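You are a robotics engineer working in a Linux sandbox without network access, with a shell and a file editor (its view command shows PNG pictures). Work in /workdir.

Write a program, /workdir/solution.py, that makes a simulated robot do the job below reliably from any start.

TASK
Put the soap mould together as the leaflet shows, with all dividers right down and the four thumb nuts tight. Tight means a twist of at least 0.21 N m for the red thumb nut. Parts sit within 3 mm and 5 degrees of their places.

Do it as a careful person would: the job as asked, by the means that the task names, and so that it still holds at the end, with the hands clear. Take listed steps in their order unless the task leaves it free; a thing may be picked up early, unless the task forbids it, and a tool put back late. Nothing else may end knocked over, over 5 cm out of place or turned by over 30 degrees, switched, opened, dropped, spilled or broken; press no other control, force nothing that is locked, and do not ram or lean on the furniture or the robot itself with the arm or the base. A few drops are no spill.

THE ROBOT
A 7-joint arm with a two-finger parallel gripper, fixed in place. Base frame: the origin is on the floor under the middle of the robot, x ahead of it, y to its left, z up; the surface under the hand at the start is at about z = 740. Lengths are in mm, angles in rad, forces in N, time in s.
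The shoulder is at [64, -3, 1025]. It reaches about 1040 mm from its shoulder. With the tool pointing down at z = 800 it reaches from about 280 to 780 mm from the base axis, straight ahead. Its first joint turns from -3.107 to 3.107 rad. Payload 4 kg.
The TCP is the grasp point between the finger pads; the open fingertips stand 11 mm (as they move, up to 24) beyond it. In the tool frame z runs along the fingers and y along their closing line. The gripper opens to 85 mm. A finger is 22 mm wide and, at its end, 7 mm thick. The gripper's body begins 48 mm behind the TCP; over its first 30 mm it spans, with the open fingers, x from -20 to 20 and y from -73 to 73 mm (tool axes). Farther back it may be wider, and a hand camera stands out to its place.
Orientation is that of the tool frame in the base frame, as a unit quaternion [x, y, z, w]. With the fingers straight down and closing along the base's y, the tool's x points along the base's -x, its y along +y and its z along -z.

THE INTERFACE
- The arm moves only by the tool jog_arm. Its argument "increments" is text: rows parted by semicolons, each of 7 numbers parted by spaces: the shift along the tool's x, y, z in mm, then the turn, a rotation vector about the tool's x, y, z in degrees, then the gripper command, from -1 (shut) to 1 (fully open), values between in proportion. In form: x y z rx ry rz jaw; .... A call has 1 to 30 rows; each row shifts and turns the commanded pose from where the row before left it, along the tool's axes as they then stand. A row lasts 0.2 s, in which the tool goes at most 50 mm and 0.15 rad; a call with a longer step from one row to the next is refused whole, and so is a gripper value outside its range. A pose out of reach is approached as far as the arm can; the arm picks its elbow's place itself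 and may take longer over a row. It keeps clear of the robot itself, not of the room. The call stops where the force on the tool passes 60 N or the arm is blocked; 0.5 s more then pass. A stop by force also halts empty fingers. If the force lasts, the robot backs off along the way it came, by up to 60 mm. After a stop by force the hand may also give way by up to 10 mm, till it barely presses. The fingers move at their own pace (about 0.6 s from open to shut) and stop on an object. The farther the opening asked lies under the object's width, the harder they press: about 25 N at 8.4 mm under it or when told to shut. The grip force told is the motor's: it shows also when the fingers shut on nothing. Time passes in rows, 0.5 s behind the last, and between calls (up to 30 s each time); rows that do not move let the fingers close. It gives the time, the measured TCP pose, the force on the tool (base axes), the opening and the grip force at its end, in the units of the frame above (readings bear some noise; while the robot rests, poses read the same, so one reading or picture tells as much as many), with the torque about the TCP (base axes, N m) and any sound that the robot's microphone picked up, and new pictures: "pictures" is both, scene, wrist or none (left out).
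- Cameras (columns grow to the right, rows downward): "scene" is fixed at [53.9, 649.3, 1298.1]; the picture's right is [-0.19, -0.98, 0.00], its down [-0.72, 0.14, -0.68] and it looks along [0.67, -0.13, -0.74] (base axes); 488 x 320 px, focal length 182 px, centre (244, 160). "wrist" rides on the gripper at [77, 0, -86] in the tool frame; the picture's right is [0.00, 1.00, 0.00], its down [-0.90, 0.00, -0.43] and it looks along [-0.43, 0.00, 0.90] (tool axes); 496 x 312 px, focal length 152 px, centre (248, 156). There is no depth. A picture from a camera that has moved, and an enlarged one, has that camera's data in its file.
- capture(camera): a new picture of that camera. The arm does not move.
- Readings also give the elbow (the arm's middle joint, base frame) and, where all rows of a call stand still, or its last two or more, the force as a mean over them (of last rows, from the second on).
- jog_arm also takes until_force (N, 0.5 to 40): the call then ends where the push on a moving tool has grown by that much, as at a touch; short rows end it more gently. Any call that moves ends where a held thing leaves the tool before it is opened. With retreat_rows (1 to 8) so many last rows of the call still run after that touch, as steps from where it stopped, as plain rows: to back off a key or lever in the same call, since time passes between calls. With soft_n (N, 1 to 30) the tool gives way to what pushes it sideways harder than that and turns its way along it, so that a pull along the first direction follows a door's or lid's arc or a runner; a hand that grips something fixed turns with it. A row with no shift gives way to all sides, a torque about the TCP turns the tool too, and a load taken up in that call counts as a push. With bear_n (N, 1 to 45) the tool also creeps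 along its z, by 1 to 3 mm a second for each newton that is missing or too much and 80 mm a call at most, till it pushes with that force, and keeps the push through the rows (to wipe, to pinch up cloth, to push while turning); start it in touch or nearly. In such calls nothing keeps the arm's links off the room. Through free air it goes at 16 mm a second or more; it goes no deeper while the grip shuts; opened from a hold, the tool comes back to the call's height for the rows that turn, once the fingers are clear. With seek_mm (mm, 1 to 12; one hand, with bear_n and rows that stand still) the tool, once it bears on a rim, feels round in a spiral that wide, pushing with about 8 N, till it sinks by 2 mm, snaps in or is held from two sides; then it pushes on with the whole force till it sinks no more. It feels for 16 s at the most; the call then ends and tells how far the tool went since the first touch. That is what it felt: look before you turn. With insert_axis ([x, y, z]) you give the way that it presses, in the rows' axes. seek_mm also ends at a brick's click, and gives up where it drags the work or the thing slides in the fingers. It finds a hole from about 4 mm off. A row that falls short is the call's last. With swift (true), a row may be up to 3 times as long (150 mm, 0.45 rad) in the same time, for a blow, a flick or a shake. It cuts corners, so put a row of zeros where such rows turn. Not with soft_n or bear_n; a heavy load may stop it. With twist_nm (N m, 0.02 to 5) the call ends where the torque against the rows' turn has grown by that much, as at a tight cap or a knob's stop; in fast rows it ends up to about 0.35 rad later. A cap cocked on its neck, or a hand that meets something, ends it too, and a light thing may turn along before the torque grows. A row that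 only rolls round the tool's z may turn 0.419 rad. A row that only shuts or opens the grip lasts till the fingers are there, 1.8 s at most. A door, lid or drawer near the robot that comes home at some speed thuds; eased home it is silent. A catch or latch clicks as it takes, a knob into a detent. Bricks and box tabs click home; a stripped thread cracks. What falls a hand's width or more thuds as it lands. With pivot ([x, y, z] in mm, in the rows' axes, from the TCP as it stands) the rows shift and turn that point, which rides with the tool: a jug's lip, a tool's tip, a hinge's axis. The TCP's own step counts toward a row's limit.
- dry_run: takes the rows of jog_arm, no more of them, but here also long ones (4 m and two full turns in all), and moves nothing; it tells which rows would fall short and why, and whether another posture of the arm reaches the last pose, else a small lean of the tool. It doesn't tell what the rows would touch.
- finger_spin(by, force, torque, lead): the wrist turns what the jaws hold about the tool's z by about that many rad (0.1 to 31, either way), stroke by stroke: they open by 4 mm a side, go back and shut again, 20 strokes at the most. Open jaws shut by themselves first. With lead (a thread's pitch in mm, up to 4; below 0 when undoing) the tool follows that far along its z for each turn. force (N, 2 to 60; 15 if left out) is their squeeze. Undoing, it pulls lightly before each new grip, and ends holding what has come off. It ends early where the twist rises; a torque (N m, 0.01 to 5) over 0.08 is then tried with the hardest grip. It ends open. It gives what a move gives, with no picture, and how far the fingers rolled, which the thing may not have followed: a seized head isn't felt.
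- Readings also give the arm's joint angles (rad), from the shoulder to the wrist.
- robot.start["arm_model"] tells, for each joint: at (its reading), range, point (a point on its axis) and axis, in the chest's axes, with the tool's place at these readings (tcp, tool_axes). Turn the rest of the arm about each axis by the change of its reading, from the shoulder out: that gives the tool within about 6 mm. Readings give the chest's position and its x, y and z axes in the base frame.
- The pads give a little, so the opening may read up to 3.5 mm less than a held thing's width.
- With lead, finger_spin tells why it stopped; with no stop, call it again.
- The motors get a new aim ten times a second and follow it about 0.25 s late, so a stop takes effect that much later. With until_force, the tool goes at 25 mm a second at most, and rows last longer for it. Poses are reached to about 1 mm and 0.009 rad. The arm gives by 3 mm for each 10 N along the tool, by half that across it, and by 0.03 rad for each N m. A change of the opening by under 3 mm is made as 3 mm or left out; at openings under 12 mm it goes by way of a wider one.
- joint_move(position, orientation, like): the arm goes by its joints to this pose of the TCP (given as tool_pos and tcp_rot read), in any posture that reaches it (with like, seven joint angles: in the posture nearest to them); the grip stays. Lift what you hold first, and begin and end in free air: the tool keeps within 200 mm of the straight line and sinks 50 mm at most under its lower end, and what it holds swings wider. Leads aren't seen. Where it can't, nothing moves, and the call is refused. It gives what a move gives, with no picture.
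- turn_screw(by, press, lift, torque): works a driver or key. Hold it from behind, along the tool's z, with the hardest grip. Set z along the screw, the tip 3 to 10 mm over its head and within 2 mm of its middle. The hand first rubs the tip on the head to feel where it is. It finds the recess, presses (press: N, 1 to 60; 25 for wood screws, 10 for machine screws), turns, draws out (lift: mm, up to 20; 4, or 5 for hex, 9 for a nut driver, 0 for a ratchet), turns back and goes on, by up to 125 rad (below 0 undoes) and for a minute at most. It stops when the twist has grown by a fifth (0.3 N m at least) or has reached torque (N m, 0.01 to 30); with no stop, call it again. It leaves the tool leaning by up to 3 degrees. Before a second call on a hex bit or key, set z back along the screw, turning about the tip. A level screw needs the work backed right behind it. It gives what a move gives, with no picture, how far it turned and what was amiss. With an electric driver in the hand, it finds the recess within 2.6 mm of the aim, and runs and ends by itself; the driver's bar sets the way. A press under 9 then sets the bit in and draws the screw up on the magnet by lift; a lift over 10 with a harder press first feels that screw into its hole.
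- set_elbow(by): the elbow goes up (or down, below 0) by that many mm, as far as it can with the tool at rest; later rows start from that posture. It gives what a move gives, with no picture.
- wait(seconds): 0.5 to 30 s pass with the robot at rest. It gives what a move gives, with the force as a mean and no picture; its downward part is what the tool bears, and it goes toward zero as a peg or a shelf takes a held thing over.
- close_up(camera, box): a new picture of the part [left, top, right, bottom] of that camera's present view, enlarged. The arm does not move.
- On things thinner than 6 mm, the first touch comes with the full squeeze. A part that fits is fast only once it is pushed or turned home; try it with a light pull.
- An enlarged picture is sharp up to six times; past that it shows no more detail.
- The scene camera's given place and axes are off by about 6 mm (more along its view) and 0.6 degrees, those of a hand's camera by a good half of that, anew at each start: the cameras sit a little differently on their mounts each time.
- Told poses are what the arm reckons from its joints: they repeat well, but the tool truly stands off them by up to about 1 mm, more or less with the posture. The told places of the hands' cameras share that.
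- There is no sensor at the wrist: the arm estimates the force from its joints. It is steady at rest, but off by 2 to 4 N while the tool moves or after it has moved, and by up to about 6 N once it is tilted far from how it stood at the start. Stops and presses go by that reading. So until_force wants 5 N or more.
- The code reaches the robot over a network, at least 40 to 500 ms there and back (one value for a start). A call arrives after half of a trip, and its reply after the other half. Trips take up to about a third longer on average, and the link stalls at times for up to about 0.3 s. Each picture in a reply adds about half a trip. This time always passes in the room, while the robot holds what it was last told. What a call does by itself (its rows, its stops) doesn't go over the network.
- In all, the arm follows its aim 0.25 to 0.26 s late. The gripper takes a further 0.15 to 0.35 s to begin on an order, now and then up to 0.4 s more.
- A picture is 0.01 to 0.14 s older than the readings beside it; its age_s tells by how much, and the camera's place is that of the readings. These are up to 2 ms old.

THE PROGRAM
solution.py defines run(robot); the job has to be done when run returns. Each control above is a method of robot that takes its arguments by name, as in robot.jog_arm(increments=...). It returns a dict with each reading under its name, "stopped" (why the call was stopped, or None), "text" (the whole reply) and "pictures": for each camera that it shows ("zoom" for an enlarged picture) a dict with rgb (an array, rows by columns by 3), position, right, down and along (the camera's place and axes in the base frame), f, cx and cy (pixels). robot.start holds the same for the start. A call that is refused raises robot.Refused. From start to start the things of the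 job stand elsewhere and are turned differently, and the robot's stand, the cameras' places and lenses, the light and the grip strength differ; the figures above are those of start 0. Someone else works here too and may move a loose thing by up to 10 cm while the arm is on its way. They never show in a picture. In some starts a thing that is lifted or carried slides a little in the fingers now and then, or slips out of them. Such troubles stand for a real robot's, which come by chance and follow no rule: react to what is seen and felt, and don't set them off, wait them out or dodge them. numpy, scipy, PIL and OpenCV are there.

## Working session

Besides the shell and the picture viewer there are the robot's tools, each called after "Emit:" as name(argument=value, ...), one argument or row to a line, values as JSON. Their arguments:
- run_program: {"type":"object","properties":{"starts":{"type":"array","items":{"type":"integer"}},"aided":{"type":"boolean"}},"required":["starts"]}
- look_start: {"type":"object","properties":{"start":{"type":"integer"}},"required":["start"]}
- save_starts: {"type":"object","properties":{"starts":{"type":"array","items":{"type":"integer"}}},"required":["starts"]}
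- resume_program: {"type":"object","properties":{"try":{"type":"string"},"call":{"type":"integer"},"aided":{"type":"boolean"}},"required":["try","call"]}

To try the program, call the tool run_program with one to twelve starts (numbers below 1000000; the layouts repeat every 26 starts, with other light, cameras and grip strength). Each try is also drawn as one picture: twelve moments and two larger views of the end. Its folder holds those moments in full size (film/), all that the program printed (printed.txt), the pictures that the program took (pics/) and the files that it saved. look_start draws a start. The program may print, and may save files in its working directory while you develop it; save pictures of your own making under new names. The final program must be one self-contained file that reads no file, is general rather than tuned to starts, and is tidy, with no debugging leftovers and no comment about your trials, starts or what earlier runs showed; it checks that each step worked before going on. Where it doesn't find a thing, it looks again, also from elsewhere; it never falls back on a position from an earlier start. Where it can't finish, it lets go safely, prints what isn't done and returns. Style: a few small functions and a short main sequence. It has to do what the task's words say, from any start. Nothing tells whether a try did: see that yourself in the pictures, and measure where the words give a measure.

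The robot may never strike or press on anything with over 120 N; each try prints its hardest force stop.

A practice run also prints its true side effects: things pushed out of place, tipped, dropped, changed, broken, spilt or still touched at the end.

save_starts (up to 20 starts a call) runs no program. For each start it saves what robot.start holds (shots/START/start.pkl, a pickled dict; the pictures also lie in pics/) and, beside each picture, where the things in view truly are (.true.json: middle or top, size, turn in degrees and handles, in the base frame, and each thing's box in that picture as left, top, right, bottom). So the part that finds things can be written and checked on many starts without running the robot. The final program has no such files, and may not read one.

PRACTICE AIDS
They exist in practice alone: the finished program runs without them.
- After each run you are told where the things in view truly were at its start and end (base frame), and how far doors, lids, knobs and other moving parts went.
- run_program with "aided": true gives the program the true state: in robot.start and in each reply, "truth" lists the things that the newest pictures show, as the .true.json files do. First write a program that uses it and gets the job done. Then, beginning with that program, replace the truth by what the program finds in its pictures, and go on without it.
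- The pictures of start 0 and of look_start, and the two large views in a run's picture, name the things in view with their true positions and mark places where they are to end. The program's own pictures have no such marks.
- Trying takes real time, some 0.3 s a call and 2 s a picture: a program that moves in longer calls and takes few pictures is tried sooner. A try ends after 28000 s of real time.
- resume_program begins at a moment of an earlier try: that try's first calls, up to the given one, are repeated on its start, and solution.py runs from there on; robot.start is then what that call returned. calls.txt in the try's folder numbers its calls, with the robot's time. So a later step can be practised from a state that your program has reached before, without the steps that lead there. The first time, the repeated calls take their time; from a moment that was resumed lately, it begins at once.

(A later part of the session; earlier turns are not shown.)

Emit:
run_program(
  starts=[0,1,2,3,4,5,8,10,11,12,13],
  aided=true,
)

```text
start 0: the program ran to its end; ended at 59 s after 54 calls; force stops 0; side effects: none; picture: runs/012_start0/film.png
truly, at the start (base frame, mm): soap mould board middle [452.0, 327.0, 788.0], turned -44.0 degrees; long mould wall middle [433.0, 632.0, 765.0], turned -67.0 degrees; short mould wall middle [212.0, 521.0, 765.0], turned -51.0 degrees; long mould wall middle [242.0, 597.0, 765.0], turned -48.0 degrees; short mould wall middle [229.0, 438.0, 765.0], turned -53.0 degrees; white divider middle [683.0, 202.0, 772.0], turned -48.0 degrees; blue divider middle [627.0, 151.0, 772.0], turned -48.0 degrees; clamp bar middle [142.0, 403.0, 746.0], turned -53.0 degrees; white divider middle [711.0, 228.0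, 772.0], turned -48.0 degrees; blue divider middle [655.0, 176.0, 772.0], turned -48.0 degrees; clamp bar middle [500.0, 81.0, 746.0], turned 31.0 degrees; red thumb nut middle [258.0, 269.0, 748.0], turned 86.0 degrees; red thumb nut middle [343.0, 180.0, 748.0], turned 124.0 degrees; red thumb nut middle [407.0, 171.0, 748.0], turned -39.0 degrees; red thumb nut middle [373.0, 122.0, 748.0], turned 94.0 degrees
truly, at the end (base frame, mm): soap mould board middle [452.0, 327.0, 788.0], turned -44.0 degrees; long mould wall middle [433.0, 632.0, 765.0], turned -67.0 degrees; short mould wall middle [212.0, 521.0, 765.0], turned -51.0 degrees; long mould wall middle [242.0, 597.0, 765.0], turned -48.0 degrees; short mould wall middle [229.0, 438.0, 765.0], turned -53.0 degrees; white divider middle [683.0, 202.0, 772.0], turned -48.0 degrees; blue divider middle [627.0, 151.0, 772.0], turned -48.0 degrees; clamp bar middle [142.0, 403.0, 746.0], turned -53.0 degrees; white divider middle [711.0, 228.0, 772.0], turned -48.0 degrees; blue divider middle [655.0, 176.0, 772.0], turned -48.0 degrees; clamp bar middle [500.0, 81.0, 746.0], turned 31.0 degrees; red thumb nut middle [258.0, 269.0, 748.0], turned 86.0 degrees; red thumb nut middle [343.0, 180.0, 748.0], turned 124.0 degrees; red thumb nut middle [407.0, 171.0, 748.0], turned -39.0 degrees; red thumb nut middle [373.0, 122.0, 748.0], turned 94.0 degrees; divider holder middle [669.0, 189.0, 751.0], turned -48.0 degrees
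[0.922, 0.162, 0.002, 1.536, 0.0, 1.443, 2.204] None
short [-1.4 -0.3  2.   0.  -0.  -0. ] [0.155, 0.576, 0.407, 1.011, -0.262, 1.335, 0.157]

start 1: the program ran to its end; ended at 64 s after 54 calls; force stops 0; side effects: none; picture: runs/012_start1/film.png
truly, at the start (base frame, mm): soap mould board middle [485.0, 324.0, 788.0], turned -51.0 degrees; long mould wall middle [330.0, 626.0, 765.0], turned -54.0 degrees; short mould wall middle [238.0, 504.0, 765.0], turned -52.0 degrees; long mould wall middle [226.0, 613.0, 765.0], turned -57.0 degrees; short mould wall middle [218.0, 458.0, 765.0], turned -50.0 degrees; white divider middle [756.0, 159.0, 772.0], turned -39.0 degrees; blue divider middle [708.0, 100.0, 772.0], turned -39.0 degrees; clamp bar middle [149.0, 388.0, 746.0], turned 99.0 degrees; white divider middle [780.0, 188.0, 772.0], turned -39.0 degrees; blue divider middle [732.0, 129.0, 772.0], turned -39.0 degrees; clamp bar middle [592.0, 40.0, 746.0], turned 164.0 degrees; red thumb nut middle [282.0, 312.0, 748.0], turned -108.0 degrees; red thumb nut middle [295.0, 201.0, 748.0], turned -149.0 degrees; red thumb nut middle [394.0, 172.0, 748.0], turned -57.0 degrees; red thumb nut middle [397.0, 91.0, 748.0], turned 2.0 degrees
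truly, at the end (base frame, mm): soap mould board middle [485.0, 324.0, 788.0], turned -51.0 degrees; long mould wall middle [330.0, 626.0, 765.0], turned -54.0 degrees; short mould wall middle [238.0, 504.0, 765.0], turned -52.0 degrees; long mould wall middle [226.0, 613.0, 765.0], turned -57.0 degrees; short mould wall middle [218.0, 458.0, 765.0], turned -50.0 degrees; white divider middle [756.0, 159.0, 772.0], turned -39.0 degrees; blue divider middle [708.0, 100.0, 772.0], turned -39.0 degrees; clamp bar middle [149.0, 388.0, 746.0], turned 99.0 degrees; white divider middle [780.0, 188.0, 772.0], turned -39.0 degrees; blue divider middle [732.0, 129.0, 772.0], turned -39.0 degrees; clamp bar middle [592.0, 40.0, 746.0], turned 164.0 degrees; red thumb nut middle [295.0, 201.0, 748.0], turned -149.0 degrees; red thumb nut middle [394.0, 172.0, 748.0], turned -57.0 degrees; red thumb nut middle [397.0, 91.0, 748.0], turned 2.0 degrees; divider holder middle [744.0, 144.0, 751.0], turned -39.0 degrees
[1.04, 0.164, -0.058, 1.536, 0.01, 1.442, 2.033] None

start 2: the program ran to its end; ended at 72 s after 57 calls; force stops 0; side effects: none; picture: runs/012_start2/film.png
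truly, at the start (base frame, mm): soap mould board middle [462.0, 432.0, 788.0], turned -45.0 degrees; long mould wall middle [232.0, 774.0, 765.0], turned -35.0 degrees; short mould wall middle [194.0, 622.0, 765.0], turned -43.0 degrees; long mould wall middle [241.0, 656.0, 765.0], turned -50.0 degrees; short mould wall middle [145.0, 595.0, 765.0], turned -60.0 degrees; white divider middle [726.0, 276.0, 772.0], turned -64.0 degrees; blue divider middle [658.0, 243.0, 772.0], turned -64.0 degrees; clamp bar middle [78.0, 534.0, 746.0], turned -34.0 degrees; white divider middle [760.0, 293.0, 772.0], turned -64.0 degrees; blue divider middle [692.0, 259.0, 772.0], turned -64.0 degrees; clamp bar middle [570.0, 110.0, 746.0], turned -79.0 degrees; red thumb nut middle [292.0, 353.0, 748.0], turned -166.0 degrees; red thumb nut middle [445.0, 251.0, 748.0], turned -139.0 degrees; red thumb nut middle [371.0, 298.0, 748.0], turned 43.0 degrees; red thumb nut middle [406.0, 136.0, 748.0], turned -89.0 degrees
truly, at the end (base frame, mm): soap mould board middle [462.0, 432.0, 788.0], turned -45.0 degrees; long mould wall middle [232.0, 774.0, 765.0], turned -35.0 degrees; short mould wall middle [194.0, 622.0, 765.0], turned -43.0 degrees; long mould wall middle [241.0, 656.0, 765.0], turned -50.0 degrees; short mould wall middle [145.0, 595.0, 765.0], turned -60.0 degrees; white divider middle [726.0, 276.0, 772.0], turned -64.0 degrees; blue divider middle [658.0, 243.0, 772.0], turned -64.0 degrees; clamp bar middle [78.0, 534.0, 746.0], turned -34.0 degrees; white divider middle [760.0, 293.0, 772.0], turned -64.0 degrees; blue divider middle [692.0, 259.0, 772.0], turned -64.0 degrees; clamp bar middle [570.0, 110.0, 746.0], turned -79.0 degrees; red thumb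 nut middle [292.0, 353.0, 748.0], turned -166.0 degrees; red thumb nut middle [445.0, 251.0, 748.0], turned -139.0 degrees; red thumb nut middle [371.0, 298.0, 748.0], turned 43.0 degrees; red thumb nut middle [406.0, 136.0, 748.0], turned -89.0 degrees; divider holder middle [709.0, 268.0, 751.0], turned -64.0 degrees
[1.497, 0.166, -0.038, 1.536, 0.007, 1.442, 1.606] None

start 3: the program ran to its end; ended at 73 s after 55 calls; force stops 0; side effects: none; picture: runs/012_start3/film.png
truly, at the start (base frame, mm): soap mould board middle [498.0, 341.0, 788.0], turned -41.0 degrees; long mould wall middle [316.0, 705.0, 765.0], turned 145.0 degrees; short mould wall middle [272.0, 506.0, 765.0], turned -38.0 degrees; long mould wall middle [261.0, 590.0, 765.0], turned -40.0 degrees; short mould wall middle [264.0, 459.0, 765.0], turned -47.0 degrees; white divider middle [716.0, 114.0, 772.0], turned -68.0 degrees; blue divider middle [646.0, 86.0, 772.0], turned -68.0 degrees; clamp bar middle [201.0, 376.0, 746.0], turned -50.0 degrees; white divider middle [751.0, 128.0, 772.0], turned -68.0 degrees; blue divider middle [681.0, 100.0, 772.0], turned -68.0 degrees; clamp bar middle [536.0, 26.0, 746.0], turned -64.0 degrees; red thumb nut middle [204.0, 261.0, 748.0], turned -75.0 degrees; red thumb nut middle [362.0, 131.0, 748.0], turned 37.0 degrees; red thumb nut middle [317.0, 247.0, 748.0], turned -73.0 degrees; red thumb nut middle [432.0, 163.0, 748.0], turned 3.0 degrees; divider holder middle [698.0, 107.0, 751.0], turned -68.0 degrees
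truly, at the end (base frame, mm): soap mould board middle [498.0, 341.0, 788.0], turned -41.0 degrees; long mould wall middle [316.0, 705.0, 765.0], turned 145.0 degrees; short mould wall middle [272.0, 506.0, 765.0], turned -38.0 degrees; long mould wall middle [261.0, 590.0, 765.0], turned -40.0 degrees; short mould wall middle [264.0, 459.0, 765.0], turned -47.0 degrees; white divider middle [716.0, 114.0, 772.0], turned -68.0 degrees; blue divider middle [646.0, 86.0, 772.0], turned -68.0 degrees; clamp bar middle [201.0, 376.0, 746.0], turned -50.0 degrees; white divider middle [751.0, 128.0, 772.0], turned -68.0 degrees; blue divider middle [681.0, 100.0, 772.0], turned -68.0 degrees; clamp bar middle [536.0, 26.0, 746.0], turned -64.0 degrees; red thumb nut middle [204.0, 261.0, 748.0], turned -75.0 degrees; red thumb nut middle [362.0, 131.0, 748.0], turned 37.0 degrees; red thumb nut middle [317.0, 247.0, 748.0], turned -73.0 degrees; red thumb nut middle [432.0, 163.0, 748.0], turned 3.0 degrees; divider holder middle [698.0, 107.0, 751.0], turned -68.0 degrees
[0.248, 0.162, -0.038, 1.538, 0.003, 1.44, 2.199] None

start 4: the program ran to its end; ended at 55 s after 54 calls; force stops 0; side effects: none; picture: runs/012_start4/film.png
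truly, at the start (base frame, mm): soap mould board middle [531.0, -180.0, 788.0], turned -94.0 degrees; long mould wall middle [597.0, 190.0, 765.0], turned -85.0 degrees; short mould wall middle [483.0, 78.0, 765.0], turned -89.0 degrees; long mould wall middle [544.0, 200.0, 765.0], turned -90.0 degrees; short mould wall middle [426.0, 109.0, 765.0], turned -88.0 degrees; white divider middle [565.0, -449.0, 772.0], turned -87.0 degrees; blue divider middle [489.0, -452.0, 772.0], turned -87.0 degrees; clamp bar middle [344.0, 134.0, 746.0], turned -112.0 degrees; white divider middle [603.0, -447.0, 772.0], turned -87.0 degrees; blue divider middle [527.0, -451.0, 772.0], turned -87.0 degrees; clamp bar middle [381.0, -495.0, 746.0], turned -114.0 degrees; red thumb nut middle [326.0, -47.0, 748.0], turned 7.0 degrees; red thumb nut middle [302.0, -261.0, 748.0], turned -167.0 degrees; red thumb nut middle [348.0, -166.0, 748.0], turned 75.0 degrees; red thumb nut middle [359.0, -310.0, 748.0], turned -111.0 degrees; divider holder middle [546.0, -450.0, 751.0], turned -87.0 degrees
truly, at the end (base frame, mm): soap mould board middle [531.0, -180.0, 788.0], turned -94.0 degrees; long mould wall middle [597.0, 190.0, 765.0], turned -85.0 degrees; short mould wall middle [483.0, 78.0, 765.0], turned -89.0 degrees; long mould wall middle [544.0, 200.0, 765.0], turned -90.0 degrees; short mould wall middle [426.0, 109.0, 765.0], turned -88.0 degrees; white divider middle [565.0, -449.0, 772.0], turned -87.0 degrees; blue divider middle [489.0, -452.0, 772.0], turned -87.0 degrees; clamp bar middle [344.0, 134.0, 746.0], turned -112.0 degrees; white divider middle [603.0, -447.0, 772.0], turned -87.0 degrees; blue divider middle [527.0, -451.0, 772.0], turned -87.0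 degrees; clamp bar middle [381.0, -495.0, 746.0], turned -114.0 degrees; red thumb nut middle [326.0, -47.0, 748.0], turned 7.0 degrees; red thumb nut middle [302.0, -261.0, 748.0], turned -167.0 degrees; red thumb nut middle [348.0, -166.0, 748.0], turned 75.0 degrees; red thumb nut middle [359.0, -310.0, 748.0], turned -111.0 degrees; divider holder middle [546.0, -450.0, 751.0], turned -87.0 degrees
[-0.501, 0.159, 0.044, 1.541, -0.01, 1.438, -2.187] None
short [ 0.9  0.7  1.7 -0.   0.   0. ] [-0.309, 0.611, -0.01, 1.321, 0.007, 1.215, -2.339]

start 5: the program ran to its end; ended at 62 s after 55 calls; force stops 0; side effects: none; picture: runs/012_start5/film.png
truly, at the start (base frame, mm): soap mould board middle [576.0, 335.0, 788.0], turned -39.0 degrees; long mould wall middle [359.0, 637.0, 765.0], turned -35.0 degrees; short mould wall middle [308.0, 510.0, 765.0], turned -53.0 degrees; long mould wall middle [323.0, 577.0, 765.0], turned -49.0 degrees; short mould wall middle [283.0, 467.0, 765.0], turned -45.0 degrees; white divider middle [794.0, 161.0, 772.0], turned -27.0 degrees; blue divider middle [760.0, 93.0, 772.0], turned -27.0 degrees; clamp bar middle [215.0, 461.0, 746.0], turned -50.0 degrees; white divider middle [811.0, 195.0, 772.0], turned -27.0 degrees; blue divider middle [777.0, 127.0, 772.0], turned -27.0 degrees; clamp bar middle [680.0, -14.0, 746.0], turned -175.0 degrees; red thumb nut middle [347.0, 325.0, 748.0], turned -129.0 degrees; red thumb nut middle [483.0, 203.0, 748.0], turned 133.0 degrees; red thumb nut middle [406.0, 253.0, 748.0], turned 66.0 degrees; red thumb nut middle [451.0, 151.0, 748.0], turned 171.0 degrees
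truly, at the end (base frame, mm): soap mould board middle [576.0, 335.0, 788.0], turned -39.0 degrees; long mould wall middle [359.0, 637.0, 765.0], turned -35.0 degrees; short mould wall middle [308.0, 510.0, 765.0], turned -53.0 degrees; long mould wall middle [323.0, 577.0, 765.0], turned -49.0 degrees; short mould wall middle [283.0, 467.0, 765.0], turned -45.0 degrees; white divider middle [794.0, 161.0, 772.0], turned -27.0 degrees; blue divider middle [760.0, 93.0, 772.0], turned -27.0 degrees; clamp bar middle [215.0, 461.0, 746.0], turned -50.0 degrees; white divider middle [811.0, 195.0, 772.0], turned -27.0 degrees; blue divider middle [777.0, 127.0, 772.0], turned -27.0 degrees; clamp bar middle [680.0, -14.0, 746.0], turned -175.0 degrees; red thumb nut middle [347.0, 325.0, 748.0], turned -129.0 degrees; red thumb nut middle [483.0, 203.0, 748.0], turned 133.0 degrees; red thumb nut middle [406.0, 253.0, 748.0], turned 66.0 degrees; red thumb nut middle [451.0, 151.0, 748.0], turned 171.0 degrees; divider holder middle [786.0, 144.0, 751.0], turned -27.0 degrees
[0.429, 0.164, -0.033, 1.534, 0.009, 1.443, 2.194] None

start 8: the program ran to its end; ended at 69 s after 55 calls; force stops 0; side effects: none; picture: runs/012_start8/film.png
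truly, at the start (base frame, mm): soap mould board middle [504.0, 295.0, 788.0], turned -46.0 degrees; long mould wall middle [317.0, 607.0, 765.0], turned 128.0 degrees; short mould wall middle [310.0, 463.0, 765.0], turned -37.0 degrees; long mould wall middle [320.0, 521.0, 765.0], turned -47.0 degrees; short mould wall middle [224.0, 456.0, 765.0], turned -49.0 degrees; white divider middle [762.0, 88.0, 772.0], turned -19.0 degrees; blue divider middle [737.0, 16.0, 772.0], turned -19.0 degrees; clamp bar middle [268.0, 323.0, 746.0], turned 139.0 degrees; white divider middle [774.0, 124.0, 772.0], turned -19.0 degrees; blue divider middle [750.0, 52.0, 772.0], turned -19.0 degrees; clamp bar middle [572.0, -4.0, 746.0], turned 115.0 degrees; red thumb nut middle [269.0, 240.0, 748.0], turned -59.0 degrees; red thumb nut middle [361.0, 137.0, 748.0], turned -45.0 degrees; red thumb nut middle [429.0, 75.0, 748.0], turned 117.0 degrees; red thumb nut middle [620.0, 130.0, 748.0], turned -61.0 degrees
truly, at the end (base frame, mm): soap mould board middle [504.0, 295.0, 788.0], turned -46.0 degrees; long mould wall middle [317.0, 607.0, 765.0], turned 128.0 degrees; short mould wall middle [310.0, 463.0, 765.0], turned -37.0 degrees; long mould wall middle [320.0, 521.0, 765.0], turned -47.0 degrees; short mould wall middle [224.0, 456.0, 765.0], turned -49.0 degrees; white divider middle [762.0, 88.0, 772.0], turned -19.0 degrees; blue divider middle [737.0, 16.0, 772.0], turned -19.0 degrees; clamp bar middle [268.0, 323.0, 746.0], turned 139.0 degrees; white divider middle [774.0, 124.0, 772.0], turned -19.0 degrees; blue divider middle [750.0, 52.0, 772.0], turned -19.0 degrees; clamp bar middle [572.0, -4.0, 746.0], turned 115.0 degrees; red thumb nut middle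 [269.0, 240.0, 748.0], turned -59.0 degrees; red thumb nut middle [361.0, 137.0, 748.0], turned -45.0 degrees; red thumb nut middle [429.0, 75.0, 748.0], turned 117.0 degrees; red thumb nut middle [620.0, 130.0, 748.0], turned -61.0 degrees; divider holder middle [756.0, 70.0, 751.0], turned -19.0 degrees
[0.897, 0.161, -0.002, 1.539, -0.002, 1.438, 2.206] None

start 10: the program ran to its end; ended at 83 s after 55 calls; force stops 0; side effects: none; picture: runs/012_start10/film.png
truly, at the start (base frame, mm): soap mould board middle [522.0, 386.0, 788.0], turned -45.0 degrees; long mould wall middle [405.0, 688.0, 765.0], turned -48.0 degrees; short mould wall middle [255.0, 580.0, 765.0], turned -57.0 degrees; long mould wall middle [317.0, 611.0, 765.0], turned -37.0 degrees; short mould wall middle [241.0, 439.0, 765.0], turned -41.0 degrees; white divider middle [780.0, 155.0, 772.0], turned -50.0 degrees; blue divider middle [722.0, 107.0, 772.0], turned -50.0 degrees; clamp bar middle [161.0, 418.0, 746.0], turned -39.0 degrees; white divider middle [810.0, 180.0, 772.0], turned -50.0 degrees; blue divider middle [751.0, 131.0, 772.0], turned -50.0 degrees; clamp bar middle [565.0, 96.0, 746.0], turned -38.0 degrees; red thumb nut middle [364.0, 306.0, 748.0], turned 158.0 degrees; red thumb nut middle [340.0, 232.0, 748.0], turned 93.0 degrees; red thumb nut middle [406.0, 273.0, 748.0], turned 106.0 degrees; red thumb nut middle [422.0, 167.0, 748.0], turned 4.0 degrees
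truly, at the end (base frame, mm): soap mould board middle [522.0, 386.0, 788.0], turned -45.0 degrees; long mould wall middle [405.0, 688.0, 765.0], turned -48.0 degrees; short mould wall middle [255.0, 580.0, 765.0], turned -57.0 degrees; long mould wall middle [317.0, 611.0, 765.0], turned -37.0 degrees; short mould wall middle [241.0, 439.0, 765.0], turned -41.0 degrees; white divider middle [780.0, 155.0, 772.0], turned -50.0 degrees; blue divider middle [722.0, 107.0, 772.0], turned -50.0 degrees; clamp bar middle [161.0, 418.0, 746.0], turned -39.0 degrees; white divider middle [810.0, 180.0, 772.0], turned -50.0 degrees; blue divider middle [751.0, 131.0, 772.0], turned -50.0 degrees; clamp bar middle [565.0, 96.0, 746.0], turned -38.0 degrees; red thumb nut middle [340.0, 232.0, 748.0], turned 93.0 degrees; red thumb nut middle [406.0, 273.0, 748.0], turned 106.0 degrees; red thumb nut middle [422.0, 167.0, 748.0], turned 4.0 degrees; divider holder middle [766.0, 143.0, 751.0], turned -50.0 degrees
[1.396, 0.166, -0.017, 1.534, 0.003, 1.443, 1.728] None
short [-1.6  0.6 -2.9  0.   0.  -0. ] [1.059, 0.96, 0.923, 0.84, -0.71, 1.587, -1.993]

start 11: the program ran to its end; ended at 68 s after 54 calls; force stops 0; side effects: none; picture: runs/012_start11/film.png
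truly, at the start (base frame, mm): soap mould board middle [466.0, 360.0, 788.0], turned -35.0 degrees; long mould wall middle [264.0, 672.0, 765.0], turned -48.0 degrees; short mould wall middle [249.0, 520.0, 765.0], turned -46.0 degrees; long mould wall middle [245.0, 589.0, 765.0], turned -39.0 degrees; short mould wall middle [157.0, 491.0, 765.0], turned -39.0 degrees; white divider middle [690.0, 140.0, 772.0], turned -74.0 degrees; blue divider middle [617.0, 119.0, 772.0], turned -74.0 degrees; clamp bar middle [184.0, 380.0, 746.0], turned -40.0 degrees; white divider middle [726.0, 151.0, 772.0], turned -74.0 degrees; blue divider middle [653.0, 130.0, 772.0], turned -74.0 degrees; clamp bar middle [829.0, 264.0, 746.0], turned -48.0 degrees; red thumb nut middle [230.0, 244.0, 748.0], turned -100.0 degrees; red thumb nut middle [335.0, 257.0, 748.0], turned 19.0 degrees; red thumb nut middle [312.0, 203.0, 748.0], turned 93.0 degrees; red thumb nut middle [477.0, 121.0, 748.0], turned 159.0 degrees
truly, at the end (base frame, mm): soap mould board middle [466.0, 360.0, 788.0], turned -35.0 degrees; long mould wall middle [264.0, 672.0, 765.0], turned -48.0 degrees; short mould wall middle [249.0, 520.0, 765.0], turned -46.0 degrees; long mould wall middle [245.0, 589.0, 765.0], turned -39.0 degrees; short mould wall middle [157.0, 491.0, 765.0], turned -39.0 degrees; white divider middle [690.0, 140.0, 772.0], turned -74.0 degrees; blue divider middle [617.0, 119.0, 772.0], turned -74.0 degrees; clamp bar middle [184.0, 380.0, 746.0], turned -40.0 degrees; white divider middle [726.0, 151.0, 772.0], turned -74.0 degrees; blue divider middle [653.0, 130.0, 772.0], turned -74.0 degrees; clamp bar middle [829.0, 264.0, 746.0], turned -48.0 degrees; red thumb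 nut middle [230.0, 244.0, 748.0], turned -100.0 degrees; red thumb nut middle [335.0, 257.0, 748.0], turned 19.0 degrees; red thumb nut middle [312.0, 203.0, 748.0], turned 93.0 degrees; red thumb nut middle [477.0, 121.0, 748.0], turned 159.0 degrees; divider holder middle [672.0, 135.0, 751.0], turned -74.0 degrees
[-0.19, 0.162, 0.021, 1.536, 0.0, 1.442, -2.196] None

start 12: the program ran to its end; ended at 58 s after 55 calls; force stops 0; side effects: none; picture: runs/012_start12/film.png
truly, at the start (base frame, mm): soap mould board middle [539.0, 321.0, 788.0], turned -45.0 degrees; long mould wall middle [343.0, 641.0, 765.0], turned -37.0 degrees; short mould wall middle [314.0, 518.0, 765.0], turned -43.0 degrees; long mould wall middle [333.0, 565.0, 765.0], turned -41.0 degrees; short mould wall middle [316.0, 426.0, 765.0], turned -47.0 degrees; white divider middle [713.0, 76.0, 772.0], turned -34.0 degrees; blue divider middle [671.0, 13.0, 772.0], turned -34.0 degrees; clamp bar middle [223.0, 387.0, 746.0], turned -39.0 degrees; white divider middle [734.0, 108.0, 772.0], turned -34.0 degrees; blue divider middle [692.0, 45.0, 772.0], turned -34.0 degrees; clamp bar middle [580.0, 5.0, 746.0], turned 135.0 degrees; red thumb nut middle [341.0, 283.0, 748.0], turned 23.0 degrees; red thumb nut middle [378.0, 228.0, 748.0], turned 74.0 degrees; red thumb nut middle [484.0, 145.0, 748.0], turned 88.0 degrees; red thumb nut middle [553.0, 114.0, 748.0], turned 81.0 degrees; soap mould leaflet middle [676.0, 578.0, 873.0], turned -33.0 degrees
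truly, at the end (base frame, mm): soap mould board middle [539.0, 321.0, 788.0], turned -45.0 degrees; long mould wall middle [343.0, 641.0, 765.0], turned -37.0 degrees; short mould wall middle [314.0, 518.0, 765.0], turned -43.0 degrees; long mould wall middle [333.0, 565.0, 765.0], turned -41.0 degrees; short mould wall middle [316.0, 426.0, 765.0], turned -47.0 degrees; white divider middle [713.0, 76.0, 772.0], turned -34.0 degrees; blue divider middle [671.0, 13.0, 772.0], turned -34.0 degrees; clamp bar middle [223.0, 387.0, 746.0], turned -39.0 degrees; white divider middle [734.0, 108.0, 772.0], turned -34.0 degrees; blue divider middle [692.0, 45.0, 772.0], turned -34.0 degrees; clamp bar middle [580.0, 5.0, 746.0], turned 135.0 degrees; red thumb nut middle [341.0, 283.0, 748.0], turned 23.0 degrees; red thumb nut middle [378.0, 228.0, 748.0], turned 74.0 degrees; red thumb nut middle [484.0, 145.0, 748.0], turned 88.0 degrees; red thumb nut middle [553.0, 114.0, 748.0], turned 81.0 degrees; divider holder middle [702.0, 60.0, 751.0], turned -34.0 degrees
[0.552, 0.164, -0.056, 1.536, 0.007, 1.442, 2.194] None

start 13: the program ran to its end; ended at 69 s after 56 calls; force stops 0; side effects: none; picture: runs/012_start13/film.png
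truly, at the start (base frame, mm): soap mould board middle [499.0, 428.0, 788.0], turned -46.0 degrees; long mould wall middle [287.0, 725.0, 765.0], turned 148.0 degrees; short mould wall middle [273.0, 546.0, 765.0], turned -54.0 degrees; long mould wall middle [242.0, 657.0, 765.0], turned -51.0 degrees; short mould wall middle [184.0, 561.0, 765.0], turned -43.0 degrees; white divider middle [713.0, 253.0, 772.0], turned -44.0 degrees; blue divider middle [660.0, 198.0, 772.0], turned -44.0 degrees; clamp bar middle [72.0, 539.0, 746.0], turned 156.0 degrees; white divider middle [740.0, 280.0, 772.0], turned -44.0 degrees; blue divider middle [687.0, 226.0, 772.0], turned -44.0 degrees; clamp bar middle [534.0, 140.0, 746.0], turned -102.0 degrees; red thumb nut middle [286.0, 417.0, 748.0], turned -168.0 degrees; red thumb nut middle [345.0, 308.0, 748.0], turned -37.0 degrees; red thumb nut middle [271.0, 329.0, 748.0], turned -99.0 degrees; red thumb nut middle [333.0, 243.0, 748.0], turned -137.0 degrees
truly, at the end (base frame, mm): soap mould board middle [499.0, 428.0, 788.0], turned -46.0 degrees; long mould wall middle [287.0, 725.0, 765.0], turned 148.0 degrees; short mould wall middle [273.0, 546.0, 765.0], turned -54.0 degrees; long mould wall middle [242.0, 657.0, 765.0], turned -51.0 degrees; short mould wall middle [184.0, 561.0, 765.0], turned -43.0 degrees; white divider middle [713.0, 253.0, 772.0], turned -44.0 degrees; blue divider middle [660.0, 198.0, 772.0], turned -44.0 degrees; clamp bar middle [72.0, 539.0, 746.0], turned 156.0 degrees; white divider middle [740.0, 280.0, 772.0], turned -44.0 degrees; blue divider middle [687.0, 226.0, 772.0], turned -44.0 degrees; clamp bar middle [534.0, 140.0, 746.0], turned -102.0 degrees; red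 thumb nut middle [286.0, 417.0, 748.0], turned -168.0 degrees; red thumb nut middle [345.0, 308.0, 748.0], turned -37.0 degrees; red thumb nut middle [271.0, 329.0, 748.0], turned -99.0 degrees; red thumb nut middle [333.0, 243.0, 748.0], turned -137.0 degrees; divider holder middle [700.0, 239.0, 751.0], turned -44.0 degrees
[1.066, 0.161, -0.031, 1.539, 0.005, 1.436, 2.047] None
```

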